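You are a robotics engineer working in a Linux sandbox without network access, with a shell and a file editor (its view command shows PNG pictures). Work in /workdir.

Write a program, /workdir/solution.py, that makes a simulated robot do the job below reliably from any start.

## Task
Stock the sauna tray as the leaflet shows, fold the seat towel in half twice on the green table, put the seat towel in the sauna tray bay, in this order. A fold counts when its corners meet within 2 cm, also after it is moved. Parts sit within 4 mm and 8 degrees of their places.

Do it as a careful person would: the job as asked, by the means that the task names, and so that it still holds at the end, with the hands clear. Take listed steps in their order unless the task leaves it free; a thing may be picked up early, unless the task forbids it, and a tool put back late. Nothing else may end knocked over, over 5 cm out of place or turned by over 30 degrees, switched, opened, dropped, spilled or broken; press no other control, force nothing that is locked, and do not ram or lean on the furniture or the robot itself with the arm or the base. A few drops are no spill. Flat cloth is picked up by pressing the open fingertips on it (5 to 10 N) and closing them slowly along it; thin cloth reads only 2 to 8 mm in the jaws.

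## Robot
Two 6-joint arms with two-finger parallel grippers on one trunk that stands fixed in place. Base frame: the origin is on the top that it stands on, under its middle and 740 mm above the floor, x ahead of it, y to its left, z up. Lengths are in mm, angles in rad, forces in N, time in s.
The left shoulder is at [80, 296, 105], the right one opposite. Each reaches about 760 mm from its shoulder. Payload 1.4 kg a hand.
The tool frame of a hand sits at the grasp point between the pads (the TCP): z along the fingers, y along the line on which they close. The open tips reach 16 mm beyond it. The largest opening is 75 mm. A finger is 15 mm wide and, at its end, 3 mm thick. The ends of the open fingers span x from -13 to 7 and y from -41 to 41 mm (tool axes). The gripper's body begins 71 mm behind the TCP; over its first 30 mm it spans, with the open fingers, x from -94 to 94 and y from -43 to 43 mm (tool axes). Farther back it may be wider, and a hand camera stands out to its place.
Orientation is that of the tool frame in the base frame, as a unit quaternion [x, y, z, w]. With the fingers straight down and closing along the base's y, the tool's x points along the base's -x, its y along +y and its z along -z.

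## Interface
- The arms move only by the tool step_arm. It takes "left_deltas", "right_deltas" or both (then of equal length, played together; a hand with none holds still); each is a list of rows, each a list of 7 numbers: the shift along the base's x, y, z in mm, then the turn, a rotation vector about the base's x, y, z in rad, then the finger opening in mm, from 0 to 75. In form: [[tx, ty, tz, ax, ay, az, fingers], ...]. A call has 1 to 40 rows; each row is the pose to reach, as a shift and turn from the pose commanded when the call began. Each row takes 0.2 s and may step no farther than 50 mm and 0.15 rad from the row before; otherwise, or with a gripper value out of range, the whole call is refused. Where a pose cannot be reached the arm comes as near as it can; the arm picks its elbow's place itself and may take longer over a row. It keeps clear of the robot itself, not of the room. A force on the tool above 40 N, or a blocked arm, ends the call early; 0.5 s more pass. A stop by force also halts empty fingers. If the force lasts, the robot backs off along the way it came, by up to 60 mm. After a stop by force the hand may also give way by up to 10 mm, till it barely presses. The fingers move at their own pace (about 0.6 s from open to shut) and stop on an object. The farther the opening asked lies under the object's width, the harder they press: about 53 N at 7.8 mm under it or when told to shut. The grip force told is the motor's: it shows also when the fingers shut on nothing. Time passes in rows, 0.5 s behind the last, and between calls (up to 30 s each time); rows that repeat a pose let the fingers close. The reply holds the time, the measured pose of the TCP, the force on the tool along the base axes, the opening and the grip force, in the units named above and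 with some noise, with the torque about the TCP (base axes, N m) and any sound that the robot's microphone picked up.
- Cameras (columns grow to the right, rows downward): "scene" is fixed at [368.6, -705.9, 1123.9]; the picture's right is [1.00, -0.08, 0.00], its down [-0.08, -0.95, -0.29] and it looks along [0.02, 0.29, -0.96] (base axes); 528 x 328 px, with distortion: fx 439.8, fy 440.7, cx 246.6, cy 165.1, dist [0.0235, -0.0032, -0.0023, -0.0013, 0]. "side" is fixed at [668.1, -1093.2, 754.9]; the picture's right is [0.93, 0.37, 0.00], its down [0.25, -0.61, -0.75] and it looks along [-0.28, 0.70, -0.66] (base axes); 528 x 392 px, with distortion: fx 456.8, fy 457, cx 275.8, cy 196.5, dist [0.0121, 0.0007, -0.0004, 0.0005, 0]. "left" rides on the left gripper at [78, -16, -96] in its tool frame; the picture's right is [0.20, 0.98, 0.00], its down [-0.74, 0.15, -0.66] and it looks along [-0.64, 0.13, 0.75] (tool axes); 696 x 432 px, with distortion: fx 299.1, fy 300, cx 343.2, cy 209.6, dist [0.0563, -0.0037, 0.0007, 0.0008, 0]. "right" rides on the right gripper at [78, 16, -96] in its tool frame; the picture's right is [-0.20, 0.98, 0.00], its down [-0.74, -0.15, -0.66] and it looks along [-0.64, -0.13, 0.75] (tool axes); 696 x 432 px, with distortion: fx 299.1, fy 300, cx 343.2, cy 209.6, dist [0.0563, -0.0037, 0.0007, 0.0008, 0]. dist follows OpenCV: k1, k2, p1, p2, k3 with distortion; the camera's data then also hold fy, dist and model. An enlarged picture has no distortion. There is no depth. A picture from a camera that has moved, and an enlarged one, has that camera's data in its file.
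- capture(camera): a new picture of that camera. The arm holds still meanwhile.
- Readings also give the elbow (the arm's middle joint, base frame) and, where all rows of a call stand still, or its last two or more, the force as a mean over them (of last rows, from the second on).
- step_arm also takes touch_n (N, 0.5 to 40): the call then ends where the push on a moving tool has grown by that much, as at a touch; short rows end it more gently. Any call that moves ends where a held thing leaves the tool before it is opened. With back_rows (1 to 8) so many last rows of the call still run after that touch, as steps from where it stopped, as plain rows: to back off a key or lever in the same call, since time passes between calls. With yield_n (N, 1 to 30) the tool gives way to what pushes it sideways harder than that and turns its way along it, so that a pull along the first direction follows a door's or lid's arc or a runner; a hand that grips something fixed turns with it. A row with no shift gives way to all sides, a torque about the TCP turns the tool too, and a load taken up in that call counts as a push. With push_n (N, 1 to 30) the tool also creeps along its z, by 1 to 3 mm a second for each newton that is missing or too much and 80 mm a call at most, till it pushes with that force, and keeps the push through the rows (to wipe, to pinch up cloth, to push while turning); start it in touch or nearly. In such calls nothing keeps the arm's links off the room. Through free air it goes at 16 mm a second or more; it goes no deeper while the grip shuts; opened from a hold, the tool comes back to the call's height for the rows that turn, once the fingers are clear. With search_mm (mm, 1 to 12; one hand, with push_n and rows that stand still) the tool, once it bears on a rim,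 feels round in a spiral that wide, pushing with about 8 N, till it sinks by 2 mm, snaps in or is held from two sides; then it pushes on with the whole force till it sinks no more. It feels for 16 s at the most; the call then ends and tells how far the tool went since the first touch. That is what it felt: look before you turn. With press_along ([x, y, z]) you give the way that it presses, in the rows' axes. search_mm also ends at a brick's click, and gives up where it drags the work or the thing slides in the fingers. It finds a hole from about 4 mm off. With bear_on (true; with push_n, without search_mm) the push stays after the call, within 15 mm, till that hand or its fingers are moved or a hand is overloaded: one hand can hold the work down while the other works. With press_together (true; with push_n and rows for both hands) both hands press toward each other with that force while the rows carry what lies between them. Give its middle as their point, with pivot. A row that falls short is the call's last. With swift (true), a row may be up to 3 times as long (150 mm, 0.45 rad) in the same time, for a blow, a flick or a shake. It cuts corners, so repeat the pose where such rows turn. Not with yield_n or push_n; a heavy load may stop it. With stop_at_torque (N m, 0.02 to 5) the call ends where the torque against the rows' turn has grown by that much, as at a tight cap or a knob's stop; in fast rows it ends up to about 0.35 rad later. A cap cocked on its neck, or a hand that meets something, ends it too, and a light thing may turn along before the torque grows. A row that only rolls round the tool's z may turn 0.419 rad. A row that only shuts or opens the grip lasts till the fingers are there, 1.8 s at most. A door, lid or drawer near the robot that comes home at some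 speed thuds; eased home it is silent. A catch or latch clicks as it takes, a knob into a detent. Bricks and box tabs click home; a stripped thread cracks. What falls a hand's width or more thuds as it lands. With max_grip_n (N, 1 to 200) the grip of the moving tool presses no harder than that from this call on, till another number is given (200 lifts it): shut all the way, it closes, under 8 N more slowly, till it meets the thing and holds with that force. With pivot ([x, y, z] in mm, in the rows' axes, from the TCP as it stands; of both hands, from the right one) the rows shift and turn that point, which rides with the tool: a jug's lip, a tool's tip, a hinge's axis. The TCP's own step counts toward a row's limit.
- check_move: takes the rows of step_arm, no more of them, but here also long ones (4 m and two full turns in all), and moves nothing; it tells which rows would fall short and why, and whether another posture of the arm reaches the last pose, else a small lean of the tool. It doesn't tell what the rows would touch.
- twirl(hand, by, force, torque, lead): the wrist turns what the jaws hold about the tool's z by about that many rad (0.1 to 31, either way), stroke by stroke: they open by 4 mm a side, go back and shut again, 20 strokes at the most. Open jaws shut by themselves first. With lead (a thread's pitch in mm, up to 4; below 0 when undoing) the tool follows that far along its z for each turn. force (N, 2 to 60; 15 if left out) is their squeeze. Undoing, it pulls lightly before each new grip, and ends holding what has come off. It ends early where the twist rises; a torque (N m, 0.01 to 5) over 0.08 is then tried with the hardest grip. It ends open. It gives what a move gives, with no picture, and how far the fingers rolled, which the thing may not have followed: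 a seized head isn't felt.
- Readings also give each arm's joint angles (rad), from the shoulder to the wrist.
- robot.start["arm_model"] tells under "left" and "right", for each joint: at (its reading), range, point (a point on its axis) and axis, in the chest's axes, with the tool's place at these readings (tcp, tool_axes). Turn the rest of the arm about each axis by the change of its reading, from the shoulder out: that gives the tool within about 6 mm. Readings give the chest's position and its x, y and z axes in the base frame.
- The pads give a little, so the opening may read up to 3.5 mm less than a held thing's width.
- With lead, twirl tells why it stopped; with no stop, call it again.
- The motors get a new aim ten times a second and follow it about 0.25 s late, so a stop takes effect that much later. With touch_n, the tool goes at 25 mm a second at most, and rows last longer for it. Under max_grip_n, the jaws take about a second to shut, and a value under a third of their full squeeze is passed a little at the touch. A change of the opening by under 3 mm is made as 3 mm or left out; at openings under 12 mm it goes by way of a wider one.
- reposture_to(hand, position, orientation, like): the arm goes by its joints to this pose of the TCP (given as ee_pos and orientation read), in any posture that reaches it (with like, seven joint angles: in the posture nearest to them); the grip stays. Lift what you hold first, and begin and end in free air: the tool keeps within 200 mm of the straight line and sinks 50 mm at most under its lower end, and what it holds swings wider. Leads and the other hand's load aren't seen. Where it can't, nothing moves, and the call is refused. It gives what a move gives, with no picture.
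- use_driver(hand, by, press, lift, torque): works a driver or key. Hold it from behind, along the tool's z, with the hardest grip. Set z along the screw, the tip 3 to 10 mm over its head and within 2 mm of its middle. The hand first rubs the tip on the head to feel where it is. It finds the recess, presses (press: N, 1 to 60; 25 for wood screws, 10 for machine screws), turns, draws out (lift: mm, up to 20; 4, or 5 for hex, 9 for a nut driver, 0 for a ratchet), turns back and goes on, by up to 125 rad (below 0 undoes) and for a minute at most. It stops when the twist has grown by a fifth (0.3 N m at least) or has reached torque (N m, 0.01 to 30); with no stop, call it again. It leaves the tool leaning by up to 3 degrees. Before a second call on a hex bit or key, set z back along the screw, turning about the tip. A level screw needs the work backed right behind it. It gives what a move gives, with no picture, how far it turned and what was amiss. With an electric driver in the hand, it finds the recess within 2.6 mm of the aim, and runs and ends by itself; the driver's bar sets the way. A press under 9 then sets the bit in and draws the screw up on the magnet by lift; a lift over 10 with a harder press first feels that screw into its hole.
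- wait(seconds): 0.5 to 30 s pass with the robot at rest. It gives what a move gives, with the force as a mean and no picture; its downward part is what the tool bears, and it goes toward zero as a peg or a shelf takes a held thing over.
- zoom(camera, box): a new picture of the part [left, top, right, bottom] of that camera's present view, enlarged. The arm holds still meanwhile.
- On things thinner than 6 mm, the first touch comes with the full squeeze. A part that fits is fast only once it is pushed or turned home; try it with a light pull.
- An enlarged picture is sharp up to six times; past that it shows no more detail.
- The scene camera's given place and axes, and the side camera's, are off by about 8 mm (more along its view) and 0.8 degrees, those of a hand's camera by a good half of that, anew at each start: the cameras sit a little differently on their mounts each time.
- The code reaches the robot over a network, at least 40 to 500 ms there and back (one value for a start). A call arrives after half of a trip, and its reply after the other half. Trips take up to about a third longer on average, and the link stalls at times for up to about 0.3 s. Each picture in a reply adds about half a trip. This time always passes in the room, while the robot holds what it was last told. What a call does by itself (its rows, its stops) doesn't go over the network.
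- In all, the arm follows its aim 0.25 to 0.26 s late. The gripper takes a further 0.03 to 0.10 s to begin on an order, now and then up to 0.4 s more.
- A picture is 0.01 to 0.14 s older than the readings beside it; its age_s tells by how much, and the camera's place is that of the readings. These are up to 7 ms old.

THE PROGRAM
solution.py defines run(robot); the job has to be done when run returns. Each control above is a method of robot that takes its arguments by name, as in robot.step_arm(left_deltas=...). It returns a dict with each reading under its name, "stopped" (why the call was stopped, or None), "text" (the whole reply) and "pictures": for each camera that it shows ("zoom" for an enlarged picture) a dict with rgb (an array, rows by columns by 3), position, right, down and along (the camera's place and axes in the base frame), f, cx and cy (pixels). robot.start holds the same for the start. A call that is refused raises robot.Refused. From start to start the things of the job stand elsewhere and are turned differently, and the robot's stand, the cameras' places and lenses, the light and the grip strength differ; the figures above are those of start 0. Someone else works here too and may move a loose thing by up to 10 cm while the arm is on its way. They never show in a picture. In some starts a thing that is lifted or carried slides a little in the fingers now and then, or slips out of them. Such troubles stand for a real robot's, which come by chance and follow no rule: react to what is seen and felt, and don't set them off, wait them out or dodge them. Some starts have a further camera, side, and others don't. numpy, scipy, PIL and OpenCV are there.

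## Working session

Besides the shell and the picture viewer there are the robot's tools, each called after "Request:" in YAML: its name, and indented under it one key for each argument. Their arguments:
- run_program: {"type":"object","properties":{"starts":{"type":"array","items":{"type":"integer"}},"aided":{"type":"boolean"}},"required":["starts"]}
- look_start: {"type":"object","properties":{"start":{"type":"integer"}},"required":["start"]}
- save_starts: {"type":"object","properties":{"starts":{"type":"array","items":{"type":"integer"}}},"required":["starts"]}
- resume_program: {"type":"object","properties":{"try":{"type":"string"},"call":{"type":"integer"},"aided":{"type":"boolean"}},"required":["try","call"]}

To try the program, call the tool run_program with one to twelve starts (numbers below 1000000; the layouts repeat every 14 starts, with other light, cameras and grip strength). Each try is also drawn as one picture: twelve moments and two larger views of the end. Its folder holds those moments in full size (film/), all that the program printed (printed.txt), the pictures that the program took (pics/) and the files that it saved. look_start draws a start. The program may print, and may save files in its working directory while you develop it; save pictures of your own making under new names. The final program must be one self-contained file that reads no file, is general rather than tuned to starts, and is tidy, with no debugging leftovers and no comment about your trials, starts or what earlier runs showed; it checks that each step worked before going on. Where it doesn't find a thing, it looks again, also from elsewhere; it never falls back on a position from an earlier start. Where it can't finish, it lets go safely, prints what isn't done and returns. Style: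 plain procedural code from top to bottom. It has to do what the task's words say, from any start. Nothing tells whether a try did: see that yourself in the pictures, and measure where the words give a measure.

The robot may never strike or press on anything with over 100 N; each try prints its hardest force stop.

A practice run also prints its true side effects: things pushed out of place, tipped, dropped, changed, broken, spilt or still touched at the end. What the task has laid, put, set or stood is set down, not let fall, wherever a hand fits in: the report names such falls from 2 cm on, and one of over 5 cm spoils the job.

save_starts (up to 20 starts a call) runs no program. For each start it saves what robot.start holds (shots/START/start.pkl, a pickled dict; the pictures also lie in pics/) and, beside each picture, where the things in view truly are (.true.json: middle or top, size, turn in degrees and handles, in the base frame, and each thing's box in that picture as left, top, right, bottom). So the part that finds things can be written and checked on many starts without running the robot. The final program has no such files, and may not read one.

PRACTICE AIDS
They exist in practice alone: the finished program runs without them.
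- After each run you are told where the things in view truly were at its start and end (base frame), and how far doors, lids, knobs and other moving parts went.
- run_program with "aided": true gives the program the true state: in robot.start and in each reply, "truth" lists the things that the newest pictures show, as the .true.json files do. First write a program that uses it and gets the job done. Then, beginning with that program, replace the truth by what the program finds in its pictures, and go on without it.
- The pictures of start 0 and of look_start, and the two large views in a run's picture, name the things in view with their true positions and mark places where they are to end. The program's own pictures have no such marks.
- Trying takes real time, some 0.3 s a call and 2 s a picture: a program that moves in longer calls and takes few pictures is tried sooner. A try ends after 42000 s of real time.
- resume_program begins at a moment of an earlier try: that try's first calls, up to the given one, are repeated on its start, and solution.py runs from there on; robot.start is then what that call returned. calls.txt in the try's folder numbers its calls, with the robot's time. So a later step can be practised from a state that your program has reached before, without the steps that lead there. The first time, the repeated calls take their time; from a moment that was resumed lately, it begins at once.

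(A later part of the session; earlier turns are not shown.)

```bash
cd /workdir && cat dev/src/40_arms.py dev/src/50_planning.py
```

```text
# ---------------------------------------------------------------- the real arms and their cameras

class Trouble(Exception):
    """A step did not work."""


# An arm's errors: offsets of its six joints, a shift of its foot, and shift and turn of its camera on the mount.
ERROR_SPREAD = np.r_[[0.012] * 3, [0.04] * 3, [4] * 3, 4, 4, 7, [0.008] * 3]
MID_POSTURE = np.array([-0.2, 0.07, 1.73, 1.34, 1.57, -0.2])


def foot_shift(hand, errors):
    """The foot's shift, reckoned so that the joints' offsets leave the tool in place in the middle of its reach."""
    drift = links(hand, MID_POSTURE + errors[:6])[3] - links(hand, MID_POSTURE)[3]
    return shift(*errors[6:9] - drift[:3, 3])


def true_links(job, hand, q):
    errors = job.arms[hand].errors
    return foot_shift(hand, errors) @ np.array(links(hand, q + errors[:6]))


def joints_for(job, hand, T):
    """The joint readings at which the tool truly has this pose."""
    errors = job.arms[hand].errors
    return inverse_kinematics(hand, inv(foot_shift(hand, errors)) @ T) - errors[:6]


def joints_now(job, hand):
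    return np.delete(job.reading[hand + "_joint angles"], 2)


def tool_now(job, hand):
    return true_links(job, hand, joints_now(job, hand))[3]


def mount(job, hand):
    return job.arms[hand].mount @ to_pose(job.arms[hand].errors[9:])


def gap(job, hand):
    return job.reading[hand + "_finger_gap"]


def holding(job):
    """Whether the right hand's opening still fits the part that it took."""
    return job.load is not None and job.load.width - 6 < gap(job, "right") < job.load.width + 3


def body_now(job, hand):
    """The convex pieces of an arm as it stands."""
    *arm, tool = true_links(job, hand, joints_now(job, hand))
    pieces = [moved(T, balls) for T, balls in zip(arm, LINK_SPHERES)] + [moved(shift(*arm_foot(hand)), FOOT_SPHERES)]
    return [moved(tool, balls) for balls in hand_spheres(hand, gap(job, hand))] + pieces


def play(job, paths, openings=None, **options):
    """Run paths of joint readings, one row for each posture. Gives why they were stopped, if they were."""
    count = len(next(iter(paths.values())))
    for first in range(0, count, 20):
        rows = {}
        for hand, path in paths.items():
            start, poses = links(hand, joints_now(job, hand))[3], links(hand, path[first:first + 20])[3]
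            fingers = np.broadcast_to((openings or {}).get(hand, job.arms[hand].opening), count)[first:first + 20]
            rows[hand] = np.c_[poses[:, :3, 3] - start[:3, 3], to_vector(poses @ inv(start))[:, 3:], fingers]
            job.arms[hand].opening = fingers[-1]
        lead = int(max(max(norm(row[0, :3]) / 48, norm(row[0, 3:6]) / 0.14) for row in rows.values()))
        ramp = np.c_[np.outer(np.arange(1, lead + 1) / (lead + 1), np.ones(6)), np.ones(lead)]
        deltas = {hand + "_deltas": np.vstack([ramp * row[0], row]).tolist() for hand, row in rows.items()}
        try:
            job.reading = job.robot.step_arm(**deltas, **options)
        except job.robot.Refused as refusal:
            raise Trouble(f"the robot refused a move ({refusal})") from None
        if job.load and not holding(job):
            raise Trouble(f"the {job.load.name} slipped in the fingers")
        if job.reading["stopped"]:
            return job.reading["stopped"]
    return None


def paced(paths, step):
    """The paths in as many even rows as it takes for no tool to go faster than step in a row."""
    length = 0
    for hand, path in paths.items():
        poses = links(hand, path)[3]
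        moves = to_vector(inv(poses[:-1]) @ poses[1:])
        turns = np.maximum(norm(moves[:, 3:], axis=1), 0.7 * abs(np.diff(path, axis=0)).max(1))
        length = np.maximum(length, np.maximum(norm(moves[:, :3], axis=1), 320 * turns) + 1e-6)
    along = np.r_[0, np.cumsum(length)]
    at = np.linspace(0, along[-1], int(along[-1] / step) + 2)[1:]
    return {hand: np.stack([np.interp(at, along, joint) for joint in path.T], 1) for hand, path in paths.items()}


def reachable(job, hand, poses):
    """The joint path through these tool poses."""
    path = joints_for(job, hand, poses)
    if np.maximum(joint_room(path), joint_room(path + [0, 0, 0.2, 0, 0, 0])).min() < -0.02:
        raise Trouble(f"the {hand} hand can't reach along its way")
    return path


def straight(job, hand, *goals):
    """The joint path that takes the tool along straight lines through these poses."""
    corners = [tool_now(job, hand), *goals]
    return reachable(job, hand, np.vstack([blend(a, b, 12) for a, b in zip(corners, corners[1:])]))


def follow(job, paths, step=30, openings=None):
    """Go along joint paths on which nothing should be met."""
    stopped = play(job, paced(paths, step), openings)
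    if stopped:
        raise Trouble(f"the arm {stopped.split(';')[0]}")
    for hand, path in paths.items():
        if norm((true_links(job, hand, path[-1])[3] - tool_now(job, hand))[:3, 3]) > 30:
            raise Trouble(f"the {hand} arm fell short of its goal")


def settle(job, hand, goal, tolerance=0.8, tries=4):
    """Make up for the joints' friction till the tool stands at the goal."""
    for _ in range(tries):
        error = to_vector(inv(goal) @ tool_now(job, hand))
        if max(norm(error[:3]), 80 * norm(error[3:])) < tolerance:
            break
        follow(job, {hand: straight(job, hand, goal)}, 15)


def set_fingers(job, hand, openings, **options):
    openings = np.atleast_1d(openings)
    return play(job, {hand: np.tile(joints_now(job, hand), (len(openings), 1))}, {hand: openings}, **options)


def look(job, camera, points=None):
    """A view from a camera, enlarged on the points if there are any, with its true pose and the robot masked out."""
    if points is None:
        view = make_view(job.robot.capture(camera=camera)["pictures"][camera])
    else:
        whole = job.cameras[camera]
        whole.pose = job.scene_pose if camera == "scene" else tool_now(job, camera) @ mount(job, camera)
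        pixels = np.clip(project(whole, points), 0, whole.size)
        half = whole.size / 2 * np.clip((np.ptp(pixels, axis=0) / whole.size).max(), 1 / 6, 1)
        middle = np.clip((pixels.min(0) + pixels.max(0)) / 2, half, whole.size - half)
        box = np.clip(np.r_[middle - half, middle + half], 0, np.tile(whole.size, 2)).tolist()
        view = make_view(job.robot.zoom(camera=camera, box=box)["pictures"]["zoom"])
    view.pose = job.scene_pose if camera == "scene" else tool_now(job, camera) @ mount(job, camera)
    if points is not None:
        view.scale = view.lens[0, 0] / norm(np.mean(points, 0) - view.pose[:3, 3])
    directions = unit(grid(*[(-1, 0, 1)] * 3))
    for hand in SIDE:
        pieces = body_now(job, hand)
        for balls in pieces[:5] if hand == camera else pieces:
            margin = 1.5 if hand == camera else 10
            hide(view, (balls[:, None, :3] + (balls[:, None, 3:] + margin) * directions).reshape(-1, 3))
    return view


# ---------------------------------------------------------------- keeping clear

def solid(pose, size, radius=0.0):
    """A box with rounded upright edges that stands on the pose."""
    return SimpleNamespace(inverse=inv(pose @ shift(0, 0, size[2] / 2)).astype(np.float32),
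                           half=np.float32(size) / 2, radius=np.float32(radius))


def part_solid(name, pose):
    part = PARTS[name]
    return solid(pose, part.size, part.size[0] / 2 if part.round else 2)


def pocket_pose(job, name):
    return job.tray @ shift(*PARTS[name].pocket, TRAY_FLOOR)


def tray_solids(job):
    """The block with the pockets and the three walls of the bay."""
    width, depth, top = TRAY_SIZE
    wall, block = (width - BAY_SIZE[0]) / 2, depth / 2 + BAY_MIDDLE[1] - BAY_SIZE[1] / 2
    boxes = [(0, (block - depth) / 2, width, block), (0, (depth - wall) / 2, width, wall),
             ((width - wall) / 2, 0, wall, depth), ((wall - width) / 2, 0, wall, depth)]
    return [solid(job.tray @ shift(x, y, 0), (*size, top)) for x, y, *size in boxes]


def ground(job, points):
    """The height of table, bay or pocket block under the points."""
    flat = (points[..., :2] - job.tray[:2, 3]) @ job.tray[:2, :2]
    in_bay = (abs(flat - BAY_MIDDLE) < np.array(BAY_SIZE) / 2).all(-1)
    return np.where(in_bay, TRAY_FLOOR, TRAY_SIZE[2] * (abs(flat) < np.array(TRAY_SIZE[:2]) / 2).all(-1))


def solids_but(job, *names):
    """The room, the tray, the towel and the parts, without the named ones. A lost part may be in its pocket."""
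    lying = [name for name in PARTS if not job.load or name != job.load.name]
    things = {name: part_solid(name, job.poses.get(name, pocket_pose(job, name))) for name in lying}
    things.update(job.fixtures, towel=job.towel)
    return [thing for name, thing in things.items() if thing and name not in names] + tray_solids(job)


def distance(balls, solids):
    """How far each set of spheres stays from the solids."""
    centres = balls[..., :3].reshape(-1, 3).astype(np.float32)
    nearest = np.full(len(centres), 200, np.float32)
    for thing in solids:
        x, y, z = abs(thing.inverse[:3, :3] @ centres.T + thing.inverse[:3, 3:]) - thing.half[:, None]
        x, y = x + thing.radius, y + thing.radius
        flat = np.sqrt(np.maximum(x, 0) ** 2 + np.maximum(y, 0) ** 2) + np.minimum(np.maximum(x, y), 0) - thing.radius
        outside = np.sqrt(np.maximum(flat, 0) ** 2 + np.maximum(z, 0) ** 2)
        nearest = np.minimum(nearest, outside + np.minimum(np.maximum(flat, z), 0))
    return (nearest.reshape(balls.shape[:-1]) - balls[..., 3]).min(-1)


def apart(balls, others):
    """How far each set of spheres stays from another."""
    a, b = balls[..., :3], others[..., :3]
    squares = (a ** 2).sum(-1)[..., None] + (b ** 2).sum(-1)[..., None, :] - 2 * a @ np.swapaxes(b, -1, -2)
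    return (np.sqrt(np.maximum(squares, 0)) - balls[..., 3:] - others[..., None, :, 3]).min((-1, -2))


def own_clearance(job, hand, q, opening, solids, load=None):
    """How far the arm and its load (spheres in the tool's frame) stay from solids and itself; and all its spheres."""
    upper, fore, wrist, tool = true_links(job, hand, np.nan_to_num(q))
    fingers = moved(tool, np.vstack(hand_spheres(hand, opening) + ([] if load is None else [load])))
    base = moved(upper, LINK_SPHERES[0])
    arm = np.concatenate([fingers, moved(fore, LINK_SPHERES[1]), moved(wrist, LINK_SPHERES[2])], -2)
    return np.min([distance(arm, solids), 2 * distance(base[..., 1:, :], solids),
                   apart(fingers, base[..., LINK_SPHERES[0][:, 2] < 180, :]) - 2,
                   apart(fingers, moved(shift(*arm_foot(hand)), FOOT_SPHERES)) + 3,
                   400 * joint_room(q)], 0), np.concatenate([arm, base], -2)


def clearance(job, hand, q, opening, solids, load=None):
    """How far the arm and its load stay from everything, in each posture."""
    room, whole = own_clearance(job, hand, q, opening, solids, load)
    floor = np.minimum(ground(job, whole[..., 0, :]), TRAY_FLOOR)
    other = np.vstack(body_now(job, OTHER[hand])[4:])[::2]
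    return np.min([room, (whole[..., 2] - whole[..., 3]).min(-1) + 6 - floor, apart(whole[..., ::3, :], other) - 15], 0)


def stations(path):
    """Postures along a joint path, closer together near its ends, and about how far the tool has gone at each."""
    along = 350 * np.r_[0, np.cumsum(norm(np.diff(path, axis=0) * [1, 1, 1, 0.7, 0.7, 0.4], axis=1))] + np.linspace(0, 1, len(path))
    near = np.minimum([0, 4, 10, 19, 32], along[-1] * np.arange(5) / 26)
    at = np.r_[near, np.linspace(near[-1], along[-1] - near[-1], 22)[1:-1], along[-1] - near[::-1]]
    return np.c_[np.stack([np.interp(at, along, joint) for joint in path.T], 1), at]


def route(job, hand, start, goal, opening, solids, load=None):
    """A joint path that bends round whatever stands between two postures."""
    share = np.linspace(0, 1, 41)
    line = start + np.sin(share[:, None] * np.pi / 2) ** 2 * (goal - start)
    bends = np.sin(np.pi * np.outer(share, [1, 2, 3]))
    ends = clearance(job, hand, line[[0, -1]], opening, solids, load)
    if ends[1] < -3:
        raise Trouble(f"no room for the {hand} arm at its goal")
    rng, best = np.random.default_rng(0), np.zeros((3, 6))
    for attempt, spread in enumerate([0, 0.06, 0.12, 0.08, 0.04, 0.03] + [0.3, 0.15, 0.08, 0.04] * 5):
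        weights = best * rng.uniform(0.7, 1, (50 if spread else 1, 1, 1))
        weights += spread * rng.normal(size=weights.shape) * [[1], [0.5], [0.3]]
        weights[0] = best
        paths = np.array([stations(path) for path in line + bends @ weights])
        paths, gone = paths[..., :6], paths[..., 6]
        wanted = np.minimum(np.minimum(ends[0] + 0.25 * gone, ends[1] + 0.25 * (gone[:, -1:] - gone)), 28)
        room = clearance(job, hand, paths, opening, solids, load)
        lack = np.maximum(wanted - room, 0) + 3 * np.maximum(np.minimum(wanted, 8) - room, 0)
        tool = true_links(job, hand, paths)[3][..., :3, 3]
        risk = np.maximum(tool[..., 2] - 320, 0) / 10 + (0 if load is None else np.maximum(40 - on_table(job, tool), 0) / 5)
        i = ((lack ** 2 + risk ** 2).sum(1) + 300 * (weights ** 2).sum((1, 2))).argmin()
        best, enough = weights[i], 25 if attempt == 0 else 6 if attempt == 25 else 16
        if (attempt == 0 or attempt % 4 == 1 < attempt) and (room[i] > np.minimum(wanted[i] - 4, enough)).all():
            if clearance(job, hand, paced({hand: paths[i]}, 8)[hand], opening, solids, load).min() > min(*ends, 8) - 2.5:
                return paths[i]
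    raise Trouble(f"no free way for the {hand} arm")


def travel(job, hand, goal, opening=None, load=None):
    """Take the arm to a posture; an opening is made on the way."""
    wide = max(gap(job, hand), opening or 0)
    path = route(job, hand, joints_now(job, hand), goal, wide, solids_but(job), load)
    follow(job, {hand: path}, 33, None if opening is None else {hand: opening})


def outlook(cameras, points):
    """How well hand cameras see the points: all of them past the shut fingers, and from steeply above."""
    x, y, z = np.moveaxis(apply(inv(cameras), points), -1, 0)
    free = np.minimum.reduce([1.05 * z - abs(x), y + 0.66 * z, np.maximum(abs(x) - 0.12 * z, 0) - 0.1 * z - y])
    seen = np.minimum(free / 60, 0.3)
    return seen.mean(1) + seen.min(1) + unit(cameras[:, None, :3, 3] - points)[..., 2].mean(1)


def viewpoints(job, hand, point, near, far, spread=None):
    """Postures in which the hand is well clear and its camera sees a point past the fingers.

    With points that are spread round it, only those that overlook them well are given, the best first.
    """
    low, high, count = [-0.7, -0.6, -1.1, near, -0.3, -0.5], [0.7, 1.0, 1.1, far, 0.3, -0.2], 2500
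    if spread is not None:
        low, high, count = [-0.7, -0.6, -1.9, near, -0.65, -0.45], [0.7, 1.2, 1.9, far, 0.65, -0.1], 20000
    yaw, tilt, roll, reach, column, row = np.random.default_rng(1).uniform(low, high, (count, 6)).T
    tools = tool_at(np.zeros((count, 3)), heading(point - arm_foot(hand)) + yaw, tilt, roll)
    sight_line = reach[:, None] * unit(np.c_[column, row, np.ones(count)])
    tools[:, :3, 3] = point - apply(tools @ mount(job, hand), sight_line[:, None])[:, 0]
    q = joints_for(job, hand, tools)
    usable = (joint_room(q) > 0.1) & (q[:, 1] > -0.6) & (tools[:, 2, 3] > 140)
    q = q[usable]
    if spread is not None:
        q = q[np.argsort(-outlook(tools[usable] @ mount(job, hand), spread))[:600]]
    room = clearance(job, hand, q, 75, solids_but(job))
    q = q[room > np.clip(room.max(initial=0) - 8, 10, 35)]
    if not len(q):
        raise Trouble(f"the {hand} camera can't get a view")
    return q


def nearest(postures, q):
    return postures[abs(postures - q).max(1).argmin()]
```

```bash
cd /workdir && cat dev/src/60_survey.py
```

```text
# ---------------------------------------------------------------- finding things

PARKED = {"right": np.array([-2.3, -0.2, 1.4, 1.0, 1.57, 0.0]), "left": np.array([0.75, -0.85, 1.8, 1.3, 1.57, 0.0])}
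HEADINGS = np.arange(24) * np.pi / 12


def level(pose):
    """The pose set upright on the table."""
    return shift(pose[0, 3], pose[1, 3], 0) @ turn(2, heading(pose[:3, 0]))


def middle_of(thing, pose):
    return apply(pose, np.array([[0, 0, thing.size[2] / 2]]))[..., 0, :]


def around(thing, pose, margin):
    """The corners of a box that encloses the thing with a margin."""
    return apply(pose, grid([-1, 1], [-1, 1], [-1, 1]) * (thing.size / 2 + margin) + [0, 0, thing.size[2] / 2])


def resting_doubt(thing, pose, sideways, yaw):
    return doubt_about(pose, shift(*middle_of(thing, pose)), (sideways, sideways, 0.8), (0.006, 0.006, yaw))


def distinct(thing, poses, scores, spacing, count):
    """The best few of the poses that differ from one another by the spacing or more."""
    poses, chosen = poses[np.argsort(-scores)], []
    while len(poses) and len(chosen) < count:
        chosen.append(poses[0])
        poses = poses[norm(around(thing, poses, 0) - around(thing, poses[0], 0), axis=2).max(1) > spacing]
    return chosen


def merit(found):
    return found.colour + found.share


def hide_parts(job, view, behind=None):
    """Mask the known parts, or only those that stand nearer to the camera than the given pose."""
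    covered = SimpleNamespace(**vars(view))
    covered.hidden = view.hidden.copy()
    for name, pose in job.poses.items():
        if behind is None or norm((pose - view.pose)[:2, 3]) < norm((behind - view.pose)[:2, 3]) - 1:
            for piece in PARTS[name].pieces:
                hide(covered, apply(pose, piece))
    return covered


def find_tray(job):
    """The tray's pose as the scene camera sees it."""
    view = look(job, "scene")
    centre = unproject(view, cv2.minMaxLoc(cv2.GaussianBlur(likeness(view, "tray"), (0, 0), 20))[3], 0)
    x, y, yaw = grid(np.arange(-75, 76, 15), np.arange(-75, 76, 15), HEADINGS).T
    poses = shift(centre[0] + x, centre[1] + y, 0) @ turn(2, yaw)
    pose = poses[colour_scores(view, TRAY, poses, 3).argmax()]
    view = hide_parts(job, look(job, "scene", around(TRAY, pose, 40)))
    found = locate(view, TRAY, pose, doubt_about(pose, view.pose, 6, 0.012) + resting_doubt(TRAY, pose, 12, 0.08))
    if found.share < 0.55:
        raise Trouble("the tray is not to be seen")
    return found.pose


def note_room(job, view):
    """Add what the view shows of the table's top and of the wall at its edge."""
    green = cv2.morphologyEx(np.uint8((likeness(view, "table") > 0.6) & (view.hidden == 0)), cv2.MORPH_OPEN, np.ones((7, 7)))
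    wall = cv2.morphologyEx(np.uint8(likeness(view, "wall") > 0.7) & np.uint8(view.colour[..., 0] > 0.68), cv2.MORPH_OPEN, np.ones((3, 3)))
    pixels = np.argwhere(green - cv2.erode(green, None))[:, ::-1]
    points = unproject(view, pixels, 0)[:, :2]
    close = (norm(points, axis=1) < 1300) & (norm(points - view.pose[:2, 3], axis=1) < 2.5 * view.pose[2, 3])
    walled = cv2.dilate(wall, np.ones((15, 15)))[pixels[:, 1], pixels[:, 0]] > 0
    job.table = cv2.convexHull(np.vstack([job.table, points[close]]).astype(np.float32))[:, 0]
    job.wall_foot = np.vstack([job.wall_foot, points[close & walled & (norm(points, axis=1) < 850)]])
    if len(job.wall_foot) > 30:
        foot = np.unique(np.round(job.wall_foot / 5), axis=0) * 5
        a, b = foot[np.random.default_rng(0).integers(len(foot), size=(2, 200))]
        across = unit(b - a + 0.1)[:, ::-1] * [1, -1]
        near = abs(foot @ across.T - (a * across).sum(1)) < 10
        dx, dy, x, y = cv2.fitLine(np.float32(foot[near[:, near.sum(0).argmax()]]), cv2.DIST_L2, 0, 0.01, 0.01)[:, 0]
        along = np.array([dx, dy]) * np.sign(dx * y - dy * x)
        job.fixtures["wall"] = solid(shift(x, y, -100) @ turn(2, heading(along)) @ shift(0, 200, 0), (4000, 400, 2000))


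def on_table(job, points):
    """How far inside the table's known top the points lie."""
    outward = unit(np.roll(job.table, -1, 0) - job.table)[:, ::-1] * [1, -1]
    return ((job.table * outward).sum(1) - points[..., :2] @ outward.T).min(-1)


def find_leaflet(job, view):
    x, y, yaw = grid(np.arange(-200, 1100, 30), np.arange(-900, 900, 30), HEADINGS).T
    poses = shift(x, y, 0) @ turn(2, yaw) @ turn(0, LEAFLET_LEAN)
    white = sample(cv2.blur(likeness(view, "paper"), (25, 25)), project(view, middle_of(LEAFLET, poses))[:, None])[:, 0]
    facing = (unit(poses[:, :2, 3] - job.tray[:2, 3]) * unit(poses[:, :2, 1])).sum(1)
    poses = poses[(white > 0.3) & (on_table(job, poses[:, :2, 3]) > 0) & (facing > 0.3)]
    found = max((locate(view, LEAFLET, pose, resting_doubt(LEAFLET, pose, 15, 0.1))
                 for pose in distinct(LEAFLET, poses, colour_scores(view, LEAFLET, poses, 2), 60, 4)), key=merit, default=None)
    if not found or found.colour < 0.3:
        raise Trouble("the leaflet is not to be seen")
    job.leaflet = found.pose
    job.fixtures["leaflet"] = solid(found.pose @ shift(0, 40, -30), LEAFLET.size + [0, 80, 30])


def stances(part):
    """The ways in which a part can stand or lie with its middle over the origin."""
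    lying = [turn(0, np.pi / 2) @ turn(2, k * np.pi / 2) for k in range(1 if part.round else 4 // len(part.turns))]
    poses = [turn(2, HEADINGS[:24 // len(part.turns)])]
    for T in lying:
        poses.append(shift(0, 0, abs(T[2, :3]) @ part.size / 2) @ turn(2, HEADINGS) @ T @ shift(0, 0, -part.size[2] / 2))
    return np.vstack(poses)


def candidates(job, view, name, places):
    """Likely poses of a part at some of these places, and their scores."""
    part = PARTS[name]
    places = np.c_[places[:, :2], ground(job, places)]
    others = [part_solid(other, pose) for other, pose in job.poses.items() if other != name] + list(job.fixtures.values())
    places = places[distance(np.c_[places + [0, 0, 9], np.zeros(len(places))][:, None], others) > 8]
    alike = np.max([likeness(view, list(COLOURS)[int(i)]) for i in set(part.skin[:, 7])], 0) * (1 - view.hidden)
    poses = (shift(*places.T)[:, None] @ stances(part)).reshape(-1, 4, 4)
    poses = poses[sample(cv2.blur(alike, (3, 3)), project(view, middle_of(part, poses))[:, None])[:, 0] > 0.4]
    poses = poses[np.argsort(-colour_scores(view, part, poses, 8))[:1200]]
    return poses, colour_scores(view, part, poses) + 0.05 * (poses[:, 2, 2] > 0.5)


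def places_round(point, reach, step):
    offsets = np.arange(-reach, reach + 1, step)
    return grid(point[0] + offsets, point[1] + offsets, [0])


def find_near(job, view, name, point, reach):
    """The best sighting of a part within reach of a point, or None."""
    part = PARTS[name]
    poses, scores = candidates(job, view, name, places_round(point, reach, 4 if reach < 30 else 8))
    sightings = [locate(view, part, pose, resting_doubt(part, pose, 3, 0.12)) for pose in distinct(part, poses, scores, 12, 4)]
    return max(sightings, key=merit, default=None)


def find_parts(job, camera):
    """Look all over the table for the parts whose places are not known; a doubtful sighting is kept as a hint."""
    places = places_round((400, -200), 650, 8)
    places = places[(on_table(job, places) > 0) & (norm(places - arm_foot("right"), axis=1) < 720)]
    whole = hide_parts(job, look(job, camera))
    places = places[norm(places - whole.pose[:3, 3], axis=1) < 2.2 * whole.pose[2, 3]]
    pixels = project(whole, places + [0, 0, 20])
    busy = sample(likeness(whole, "table") + whole.hidden, pixels[:, None], 1)[:, 0] < 0.3
    busy &= distance(np.c_[places + [0, 0, 20], np.zeros(len(places))][:, None], list(job.fixtures.values())) > 0
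    tile_size = whole.size / (4.5 if camera == "scene" else 2)
    tiles, views = np.floor(pixels / tile_size), []
    for tile in np.unique(tiles[busy], axis=0):
        if (tiles[busy] == tile).all(1).sum() > 3:
            view = look(job, camera, unproject(whole, (tile + grid([-0.3, 1.3], [-0.3, 1.3])) * tile_size, 20))
            hide(view, around(LEAFLET, job.leaflet, 5))
            views.append((view, places[(tiles == tile).all(1)]))
    for name in reversed(PARTS):
        if name in job.poses or not views:
            continue
        part, best, best_score = PARTS[name], None, 0
        poses, scores = map(np.concatenate, zip(*[candidates(job, view, name, spots) for view, spots in views]))
        for pose in distinct(part, poses, scores, 1.2 * part.size[2], 7):
            close = hide_parts(job, look(job, camera, around(part, pose, 30)), pose)
            found = find_near(job, close, name, middle_of(part, pose), 16)
            score = merit(found) - 0.12 * (ground(job, middle_of(part, found.pose)) > 0) if found else 0
            if score > best_score:
                best, best_score = found.pose, score
            if best_score > 1.18:
                break
        if best_score > 1.0:
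            job.poses[name] = best
        elif best_score > 0.7 and camera == "scene":
            job.hints.append(middle_of(part, best))


def towel_mask(job, view):
    """The pixels of the towel, the patch of beige and blue on the table that has the most blue in it; and those where it could be hidden."""
    view = hide_parts(job, view)
    hide(view, around(TRAY, job.tray, 3))
    for thing in (job.fixtures["leaflet"], job.fixtures["trunk"]):
        hide(view, apply(inv(thing.inverse), grid([-1, 1], [-1, 1], [-1, 1]) * (thing.half + [10, 5, 5])))
    red, blue, light = cv2.split(view.colour)
    ground = unproject(view, np.dstack(np.meshgrid(*map(np.arange, view.size)))[::4, ::4], 0)
    inside = cv2.resize(np.float32(on_table(job, ground)), view.hidden.shape[::-1]) > 0
    shade, usable = np.minimum(light, 0), inside & (view.hidden == 0)
    green = (red + blue < 0.26 - 0.08 * shade) & (red < 0.12 - 0.08 * shade) & (view.rgb[..., 0] < 240)
    cloth = ~green & (light > np.where(abs(blue - red - 0.12) < 0.14, -0.55, -0.95)) & usable
    size = 2 * int(1.5 * view.scale) + 3
    count, labels = cv2.connectedComponents(cv2.morphologyEx(np.uint8(cloth), cv2.MORPH_OPEN, np.ones((size, size))))
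    stripes = np.bincount(labels.ravel(), (np.clip(blue - red - 0.1, 0, 0.3) * (labels > 0)).ravel(), count)
    if stripes.max() < 30 * view.scale ** 2:
        raise Trouble("the towel is not to be seen")
    disc = cv2.getStructuringElement(cv2.MORPH_ELLIPSE, (2 * int(13 * view.scale) + 1,) * 2)
    patch = cv2.morphologyEx(np.uint8(labels == stripes.argmax()), cv2.MORPH_CLOSE, disc)
    outlines = cv2.findContours(patch, cv2.RETR_EXTERNAL, cv2.CHAIN_APPROX_NONE)[0]
    return cv2.fillPoly(np.zeros_like(view.hidden), outlines, 1), np.uint8(~usable)


def find_towel(job):
    """The towel as the scene camera sees it, as a solid; the corners of that are where the hands look for it."""
    view = look(job, "scene")
    points = unproject(view, np.argwhere(towel_mask(job, view)[0])[:, ::-1], 0)
    view = look(job, "scene", grid(*zip(points.min(0) - [70, 70, 0], points.max(0) + [70, 70, 0])))
    points = unproject(view, np.argwhere(towel_mask(job, view)[0])[:, ::-1], 20)
    (x, y), size, degrees = cv2.minAreaRect(np.float32(points[:, :2]))
    pose = shift(x, y, 0) @ turn(2, np.radians(degrees))
    job.towel_places = apply(pose, grid([-1, 1], [-1, 1], [0]) * [size[0] / 2 + 15, size[1] / 2 + 15, 0])
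    return solid(pose, (size[0] - 15, size[1] - 15, 50), min(size) / 2 - 8)


def fit_arm(job, sightings):
    """Fit the right arm's errors, and the tray's place, to the hand camera's sightings of the tray."""
    q, seen, weights = (np.array(column) for column in zip(*sightings))
    arm, spread = job.arms["right"], np.r_[ERROR_SPREAD, 15, 15, 0.015]

    def misfit(x):
        arm.errors, (dx, dy, yaw) = np.split(x * spread, [15])
        tray = job.tray @ shift(dx, dy, 0) @ turn(2, yaw)
        off = (weights @ to_vector(inv(tray) @ true_links(job, "right", q)[3] @ mount(job, "right") @ seen)[..., None])[..., 0]
        return np.r_[(off / (1 + (off ** 2).sum(1, keepdims=True) / 20) ** 0.25).ravel(), x]

    result = least_squares(misfit, np.zeros(18))
    good = norm(misfit(result.x)[:-18].reshape(-1, 6), axis=1) < 4.5
    dx, dy, yaw = (result.x * spread)[15:]
    return job.tray @ shift(dx, dy, 0) @ turn(2, yaw), good.sum()


def tour(job, hand, postures, count):
    """Stop in turn at so many of the postures, as unlike each other as can be."""
    chosen = [nearest(postures, joints_now(job, hand))]
    while len(chosen) < count:
        chosen.append(postures[norm(postures[:, None] - chosen, axis=2).min(1).argmax()])
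    while chosen:
        travel(job, hand, chosen.pop(norm(chosen - joints_now(job, hand), axis=1).argmin()), 75)
        yield joints_now(job, hand)


def calibrate(job):
    """Learn where the right hand truly is by looking at the tray from many sides. Gives the tray's pose that fits best."""
    sightings, tray, good = [], job.tray, 0
    for q in tour(job, "right", viewpoints(job, "right", apply(job.tray, np.array([[0, -50, 30]]))[0], 280, 420), 9):
        view = hide_parts(job, look(job, "right", around(TRAY, tray, 60)))
        found = locate(view, TRAY, tray, doubt_about(tray, view.pose, *((12, 0.055) if good < 4 else (6, 0.015))))
        if found.share > 0.55:
            doubt = 4 * inv(found.information + 1e-6 * np.eye(6)) + doubt_about(tray, view.pose, 0.7, 0.002)
            sightings.append((q, inv(view.pose) @ found.pose, inv(np.linalg.cholesky(doubt))))
            tray, good = fit_arm(job, sightings)
    if good < 6:
        raise Trouble("the right camera's views of the tray do not agree")
    return tray


def landmarks(view):
    """The rays, in the camera's frame, of the picture's distinctive points, and what each looks like."""
    free = 1 - cv2.dilate(view.hidden, np.ones((25, 25)))
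    keys, looks = cv2.SIFT_create(contrastThreshold=0.015).detectAndCompute(np.uint8(view.rgb.mean(2)), free)
    if len(keys) < 2:
        return np.zeros((2, 3)), np.zeros((2, 128))
    flat = (np.array([key.pt for key in keys]) - view.lens[:2, 2]) / view.lens.diagonal()[:2]
    return unit(np.c_[flat, np.ones(len(flat))]), np.sqrt(looks / looks.sum(1, keepdims=True))


def match_arms(job, shots):
    """Fit the left arm's errors so that rays to the same landmark meet. A shot is a hand, its joints and landmarks."""
    pairs = []
    for i, j in zip(*np.triu_indices(len(shots), 1)):
        (rays, looks), (other_rays, other_looks) = shots[i][2], shots[j][2]
        unlike = 2 - 2 * looks @ other_looks.T
        best, (first, second) = unlike.argmin(1), np.sort(unlike, 1)[:, :2].T
        sure = (first < 0.6 * second) & (unlike.argmin(0)[best] == np.arange(len(best)))
        pairs.append(np.c_[np.tile([i, j], (len(best), 1)), rays, other_rays[best]][sure])
    pairs, right = np.vstack(pairs), job.arms["right"].errors
    which, rays = pairs[:, :2].astype(int), pairs[:, 2:].reshape(-1, 2, 3, 1)

    def misses(x):
        job.arms["left"].errors, job.arms["right"].errors = x[:15] * ERROR_SPREAD, right + 0.15 * x[15:] * ERROR_SPREAD
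        cameras = np.array([true_links(job, hand, q)[3] @ mount(job, hand) for hand, q, _ in shots])[which]
        turned = (cameras[..., :3, :3] @ rays)[..., 0]
        normals = np.cross(unit(np.diff(cameras[..., :3, 3], axis=1)), turned)
        return (normals[:, 0] * turned[:, 1]).sum(1) / np.sqrt((normals ** 2).sum((1, 2)) + 1e-3)

    def misfit(x, scale):
        off = misses(x) / scale
        return np.r_[np.sign(off) * np.sqrt(np.log1p(off ** 2) / 2), x]

    x = np.zeros(30)
    for scale in (0.05, 0.015, 0.004):
        x = least_squares(misfit, x, args=(scale,), max_nfev=15).x
    across = np.array([hand for hand, *_ in shots])[which]
    agreeing = (abs(misses(x)) < 0.006)[across[:, 0] != across[:, 1]]
    return agreeing.sum() > max(80, 0.4 * len(agreeing))


def calibrate_left(job, point):
    """Learn where the left hand truly is from what both cameras see round a point."""
    shots = []
    for reach in (380, 450):
        for hand, count in (("right", 4), ("left", 7)):
            for q in tour(job, hand, viewpoints(job, hand, point, reach - 100, reach + 100, point[None]), count):
                shots.append((hand, q, landmarks(look(job, hand))))
            park(job, hand)
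        if match_arms(job, shots):
            return
    raise Trouble("the two hand cameras do not agree")


def shift_world(job, change):
    """Correct all that the scene camera has found by the same small move."""
    job.tray, job.leaflet, job.scene_pose = change @ [job.tray, job.leaflet, job.scene_pose]
    job.poses = {name: change @ pose for name, pose in job.poses.items()}
    job.table, job.wall_foot = (points @ change[:2, :2].T + change[:2, 3] for points in (job.table, job.wall_foot))
    for name, thing in dict(job.fixtures, towel=job.towel).items():
        if name not in ("trunk", "mast"):
            thing.inverse = np.float32(thing.inverse @ inv(change))


def survey(job):
    """Find tray, room and parts with the scene camera; the tray then serves to correct that camera's pose."""
    job.poses, job.arms["right"].errors = {}, np.zeros(15)
    seen = find_tray(job)
    job.tray = level(seen)
    job.scene_pose = job.tray @ inv(seen) @ job.scene_pose
    job.table, job.wall_foot = np.zeros((0, 2)), np.zeros((0, 2))
    view = look(job, "scene")
    note_room(job, view)
    find_leaflet(job, view)
    find_parts(job, "scene")
    job.towel = find_towel(job)


def begin(robot):
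    job = SimpleNamespace(robot=robot, reading=robot.start, arms={}, cameras={}, poses={}, fixtures={},
                          stocked=[], barred=[], hints=[], load=None, towel=None, folds=0, rng=np.random.default_rng(0))
    for camera in ("scene", *SIDE):
        job.cameras[camera] = make_view(robot.capture(camera=camera)["pictures"][camera])
    job.scene_pose = job.cameras["scene"].pose
    for hand in SIDE:
        given = inv(links(hand, joints_now(job, hand))[3]) @ job.cameras[hand].pose
        job.arms[hand] = SimpleNamespace(errors=np.zeros(15), mount=given, opening=75.0, sheets=1)
    job.fixtures.update(trunk=solid(np.eye(4), (110, 110, 110), 55), mast=solid(np.eye(4), (60, 60, 2000), 30))
    return job


def rise(job, hand):
    """Lift the hand straight out of the things on the table, tipping it forward to reach that high."""
    tool = tool_now(job, hand)
    outward = turn(2, heading(tool[:3, 3] - arm_foot(hand)))
    lifted = outward @ turn(1, -0.9) @ inv(outward) @ tool
    lifted[:3, 3] = tool[:3, 3] + [0, 0, 150]
    follow(job, {hand: straight(job, hand, lifted)})
```

```bash
cd /workdir && cat dev/src/70_grasps.py
```

```text
# ---------------------------------------------------------------- choosing grasps

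PICK_PLAY, RELEASE_PLAY = 16, 12


def grasps_of(name):
    """The ways to take a part: tool poses in its frame, the widths between the pads, and how much each is worth."""
    part = PARTS[name]
    top = part.size[2] - (32 if part.round else 8)
    sides = np.arange(1 if part.round else 4 // len(part.turns)) * np.pi / 2
    side, tilt, height, offset = grid(sides, np.radians(np.arange(-180, 180, 6)), np.arange(top, 10, -8), [-1, 0, 1]).T
    across = abs(np.sin(side)) > 0.5
    width, face = np.where(across, *part.size[:2]), np.where(across, *part.size[1::-1])
    wide = (face > 38) & (not part.round)
    tools = turn(2, side) @ shift(offset * np.where(wide, face / 2 - 11, 20.5 - face / 2), 0, height) @ turn(1, -tilt) @ DOWN
    body = moved(tools, np.vstack(hand_spheres("right", 0)[4:]))
    fits = (distance(body, [part_solid(name, np.eye(4))]) > 10) & ((offset == 0) | wide | (offset * np.sin(tilt) < -0.6))
    worth = -2.0 * across - 1.5 * abs(offset) - 0.06 * abs(height - 0.6 * part.size[2])
    return SimpleNamespace(tool=tools[fits], width=width[fits], worth=worth[fits])


def some(grasps, chosen):
    return SimpleNamespace(**{key: values[chosen] for key, values in vars(grasps).items()})


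def backed_off(tool, length):
    return tool @ shift(0, 0, -np.asarray(length))


def rate_grasps(job, name, grasps, poses, play_room, solids):
    """For each pose of the part and each grasp, the best tool pose and a score for the room that it has.

    The hand has to come along its fingers, open by play_room, and rise or sink with the part.
    """
    tools = poses[:, None, None] @ turn(2, PARTS[name].turns)[:, None] @ grasps.tool
    q = joints_for(job, "right", tools)
    scores = np.full(tools.shape[:3], -np.inf)
    at = np.nonzero((joint_room(q) > 0.06) & (q[..., 1] > -0.8) & (abs(q[..., 4] - np.pi / 2) < 1.25) & (tools[..., 2, 2] < 0.15))
    room = np.full(len(at[0]), 16.0)
    for back, up in ((0, 0), (0, 38), (55, 0), (28, 0), (0, 19)):
        for width in set(grasps.width):
            i = np.nonzero((room > 0) & (grasps.width[at[2]] == width))[0]
            if len(i):
                way = joints_for(job, "right", shift(0, 0, up) @ backed_off(tools[at][i], back))
                room[i] = np.minimum(room[i], clearance(job, "right", way, min(width + play_room * (up == 0), 75), solids))
    strain = 3 * abs(q[at][:, 4] - np.pi / 2) + 0.7 * abs(q[at][:, 5])
    strain += 4 * (joint_room(joints_for(job, "right", shift(0, 0, 65) @ tools[at])) < 0)
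    scores[at] = np.where(room > 3, room - strain, -np.inf)
    best = scores.argmax(1)[:, None]
    return np.take_along_axis(tools, best[..., None, None], 1)[:, 0], np.take_along_axis(scores, best, 1)[:, 0]


def rate_picks(job, name, grasps, *ignored):
    tools, scores = rate_grasps(job, name, grasps, job.poses[name][None], PICK_PLAY, solids_but(job, name, *ignored))
    lever = norm((tools[0, :, :3, 3] - middle_of(PARTS[name], job.poses[name]))[:, :2], axis=1)
    q = joints_for(job, "right", tools[0])
    failed = sum(abs(q - barred).max(1) < 0.2 for barred in job.barred)
    return tools[0], scores[0] - 0.05 * lever - 6 * failed


def rate_insertions(job, name, grasps, *ignored):
    """Like rate_grasps, for the pocket; the hand camera has to see the part's foot."""
    tools, scores = rate_grasps(job, name, grasps, pocket_pose(job, name)[None], RELEASE_PLAY, solids_but(job, name, *ignored))
    foot = inv(grasps.tool @ mount(job, "right"))[:, :3, 3]
    slope = foot[:, 1] / np.maximum(foot[:, 2], 1)
    tilt = np.arccos(np.clip(-grasps.tool[:, 2, 2], -1, 1))
    return tools[0], np.where((slope > -0.55) & (slope < -0.1), scores[0] - 2 * tilt, -np.inf)


def both(a, b):
    """The score of two things that both have to go well."""
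    return 0.8 * np.minimum(a, b) + 0.2 * np.maximum(a, b)


def best_few(scores, count):
    return np.argsort(-scores)[:min(count, np.isfinite(scores).sum())]


def flattened(job, name, pose):
    """The nearest pose in which the part rests squarely on what is under it."""
    part = PARTS[name]
    axis = abs(pose[2, :3]).argmax()
    up = np.eye(3)[axis] * np.sign(pose[2, axis]) if axis == 2 or not part.round else unit(pose[2, :3] * [1, 1, 0])
    rest = to_pose(np.r_[0, 0, 0, Rotation.align_vectors([0, 0, 1], pose[:3, :3] @ up)[0].as_rotvec()]) @ pose
    middle = middle_of(part, pose)
    rest[:3, 3] += [*middle[:2], ground(job, middle) + part.size[axis] / 2] - middle_of(part, rest)
    return rest


def free_spots(job, name, stance, shunned):
    """Some poses on the open table or in the bay, well away from the shunned solids, where the part can be set down."""
    part = PARTS[name]
    places = places_round(arm_foot("right"), 570, 15)
    places[:, 2] = ground(job, places)
    within = abs(norm(places[:, :2] - arm_foot("right")[:2], axis=1) - 355) < 215
    places = places[within & (on_table(job, places) > 70) & (places[:, 2] <= TRAY_FLOOR)]
    stance = shift(*-middle_of(part, stance) * [1, 1, 0] - [0, 0, apply(stance, part.pieces[0])[:, 2].min()]) @ stance
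    poses = shift(*job.rng.choice(places, 2500).T) @ turn(2, job.rng.uniform(0, 2 * np.pi, 2500)) @ stance
    skin = moved(poses, np.c_[part.skin[::9, :3], np.zeros(len(part.skin[::9]))])
    return poses[(distance(skin, solids_but(job, name)) > 25) & (distance(skin, shunned) > 110)][:400]


def rate_relays(job, name, grasps, takers, onward, spots):
    """For each of the takers, where best to set the part down for a grasp that has a good onward score."""
    tools, scores = np.zeros_like(grasps.tool), np.full(len(onward), -np.inf)
    seconds, solids = best_few(onward, 12), solids_but(job, name)
    if len(seconds) and len(takers) and len(spots):
        again = both(rate_grasps(job, name, some(grasps, seconds), spots, PICK_PLAY, solids)[1], onward[seconds]).max(1)
        kept = np.argsort(-again)[:6000 // len(takers)]
        sets, set_scores = rate_grasps(job, name, some(grasps, takers), spots[kept], PICK_PLAY, solids)
        total = both(set_scores + grasps.worth[takers], again[kept, None]) - 1 - 4 * (spots[kept, :1, 3] < 60)
        tools[takers], scores[takers] = sets[total.argmax(0), np.arange(len(takers))], total.max(0)
    return tools, scores


def plan_move(job, name, shunned=(), held=None):
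    """The grasp and tool poses that take a part to its pocket, or else to a spot where it can be taken better.

    With solids to shun, the part is only to be moved out of their way. With held, the grasp is already made.
    """
    grasps = grasps_of(name)
    if held is None:
        pose = job.poses[name]
        picks, pick_scores = rate_picks(job, name, grasps)
    else:
        pose = tool_now(job, "right") @ held
        grasps.tool[0], grasps.width[0], grasps.worth[0] = inv(held), round(gap(job, "right")) + 2, 0
        picks, pick_scores = pose @ grasps.tool, np.where(np.arange(len(grasps.tool)), -np.inf, 10)
    places, direct = rate_insertions(job, name, grasps)
    direct, takers = direct + grasps.worth, best_few(pick_scores + grasps.worth, 40)
    options = [] if shunned else [(places, direct, True)]
    for stage in range(4):
        if options and max(both(pick_scores, scores).max() for _, scores, _ in options) > min(6, direct.max() - 2) - 2 * stage:
            break
        upright = free_spots(job, name, np.eye(4), shunned)
        if stage % 2 == 0 or pose[2, 2] > 0.9:
            options.append((*rate_relays(job, name, grasps, takers, direct, upright), False))
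        else:
            lying = flattened(job, name, pose)
            tools = shift(0, 0, -ground(job, lying[:3, 3])) @ lying @ turn(2, PARTS[name].turns)[:, None] @ grasps.tool
            from_above = np.nonzero(((tools[..., 2, 2] < -0.6) & (tools[..., 2, 3] > 15)).any(0) & (grasps.tool[:, 2, 2] < 0.1))[0]
            standing = rate_relays(job, name, grasps, job.rng.permutation(from_above)[:80], direct, upright)[1]
            options.append((*rate_relays(job, name, grasps, takers, standing, free_spots(job, name, lying, shunned)), False))
    places, scores, pocket = max(options, key=lambda option: both(pick_scores, option[1]).max())
    i = both(pick_scores, scores).argmax()
    return SimpleNamespace(name=name, score=both(pick_scores, scores)[i], grasp=grasps.tool[i], width=grasps.width[i],
                           pick=picks[i], rest=places[i] @ inv(grasps.tool[i]), pocket=pocket)


def plan_step(job, name):
    """The next move towards stocking a part: its own, or that of a neighbour that leaves the arm no room."""
    grasps = grasps_of(name)
    loose = [other for other in job.poses if other != name and other not in job.stocked]
    for rate, least in ((rate_insertions, 0), (rate_picks, 2)):
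        now = rate(job, name, grasps)[1].max()
        enough = min(rate(job, name, grasps, *loose)[1].max() - 1, 7) if now < least else now
        if enough > now + 2:
            in_the_way = set(loose)
            for other in loose:
                if rate(job, name, grasps, *in_the_way - {other})[1].max() > enough:
                    in_the_way.remove(other)
            for other in sorted(in_the_way):
                aside = plan_move(job, other, [part_solid(each, job.poses[each]) for each in (name, other)])
                if aside.score > now:
                    return aside
    plan = plan_move(job, name)
    if not np.isfinite(plan.score):
        raise Trouble(f"the hand has no way to take the {name}")
    return plan
```

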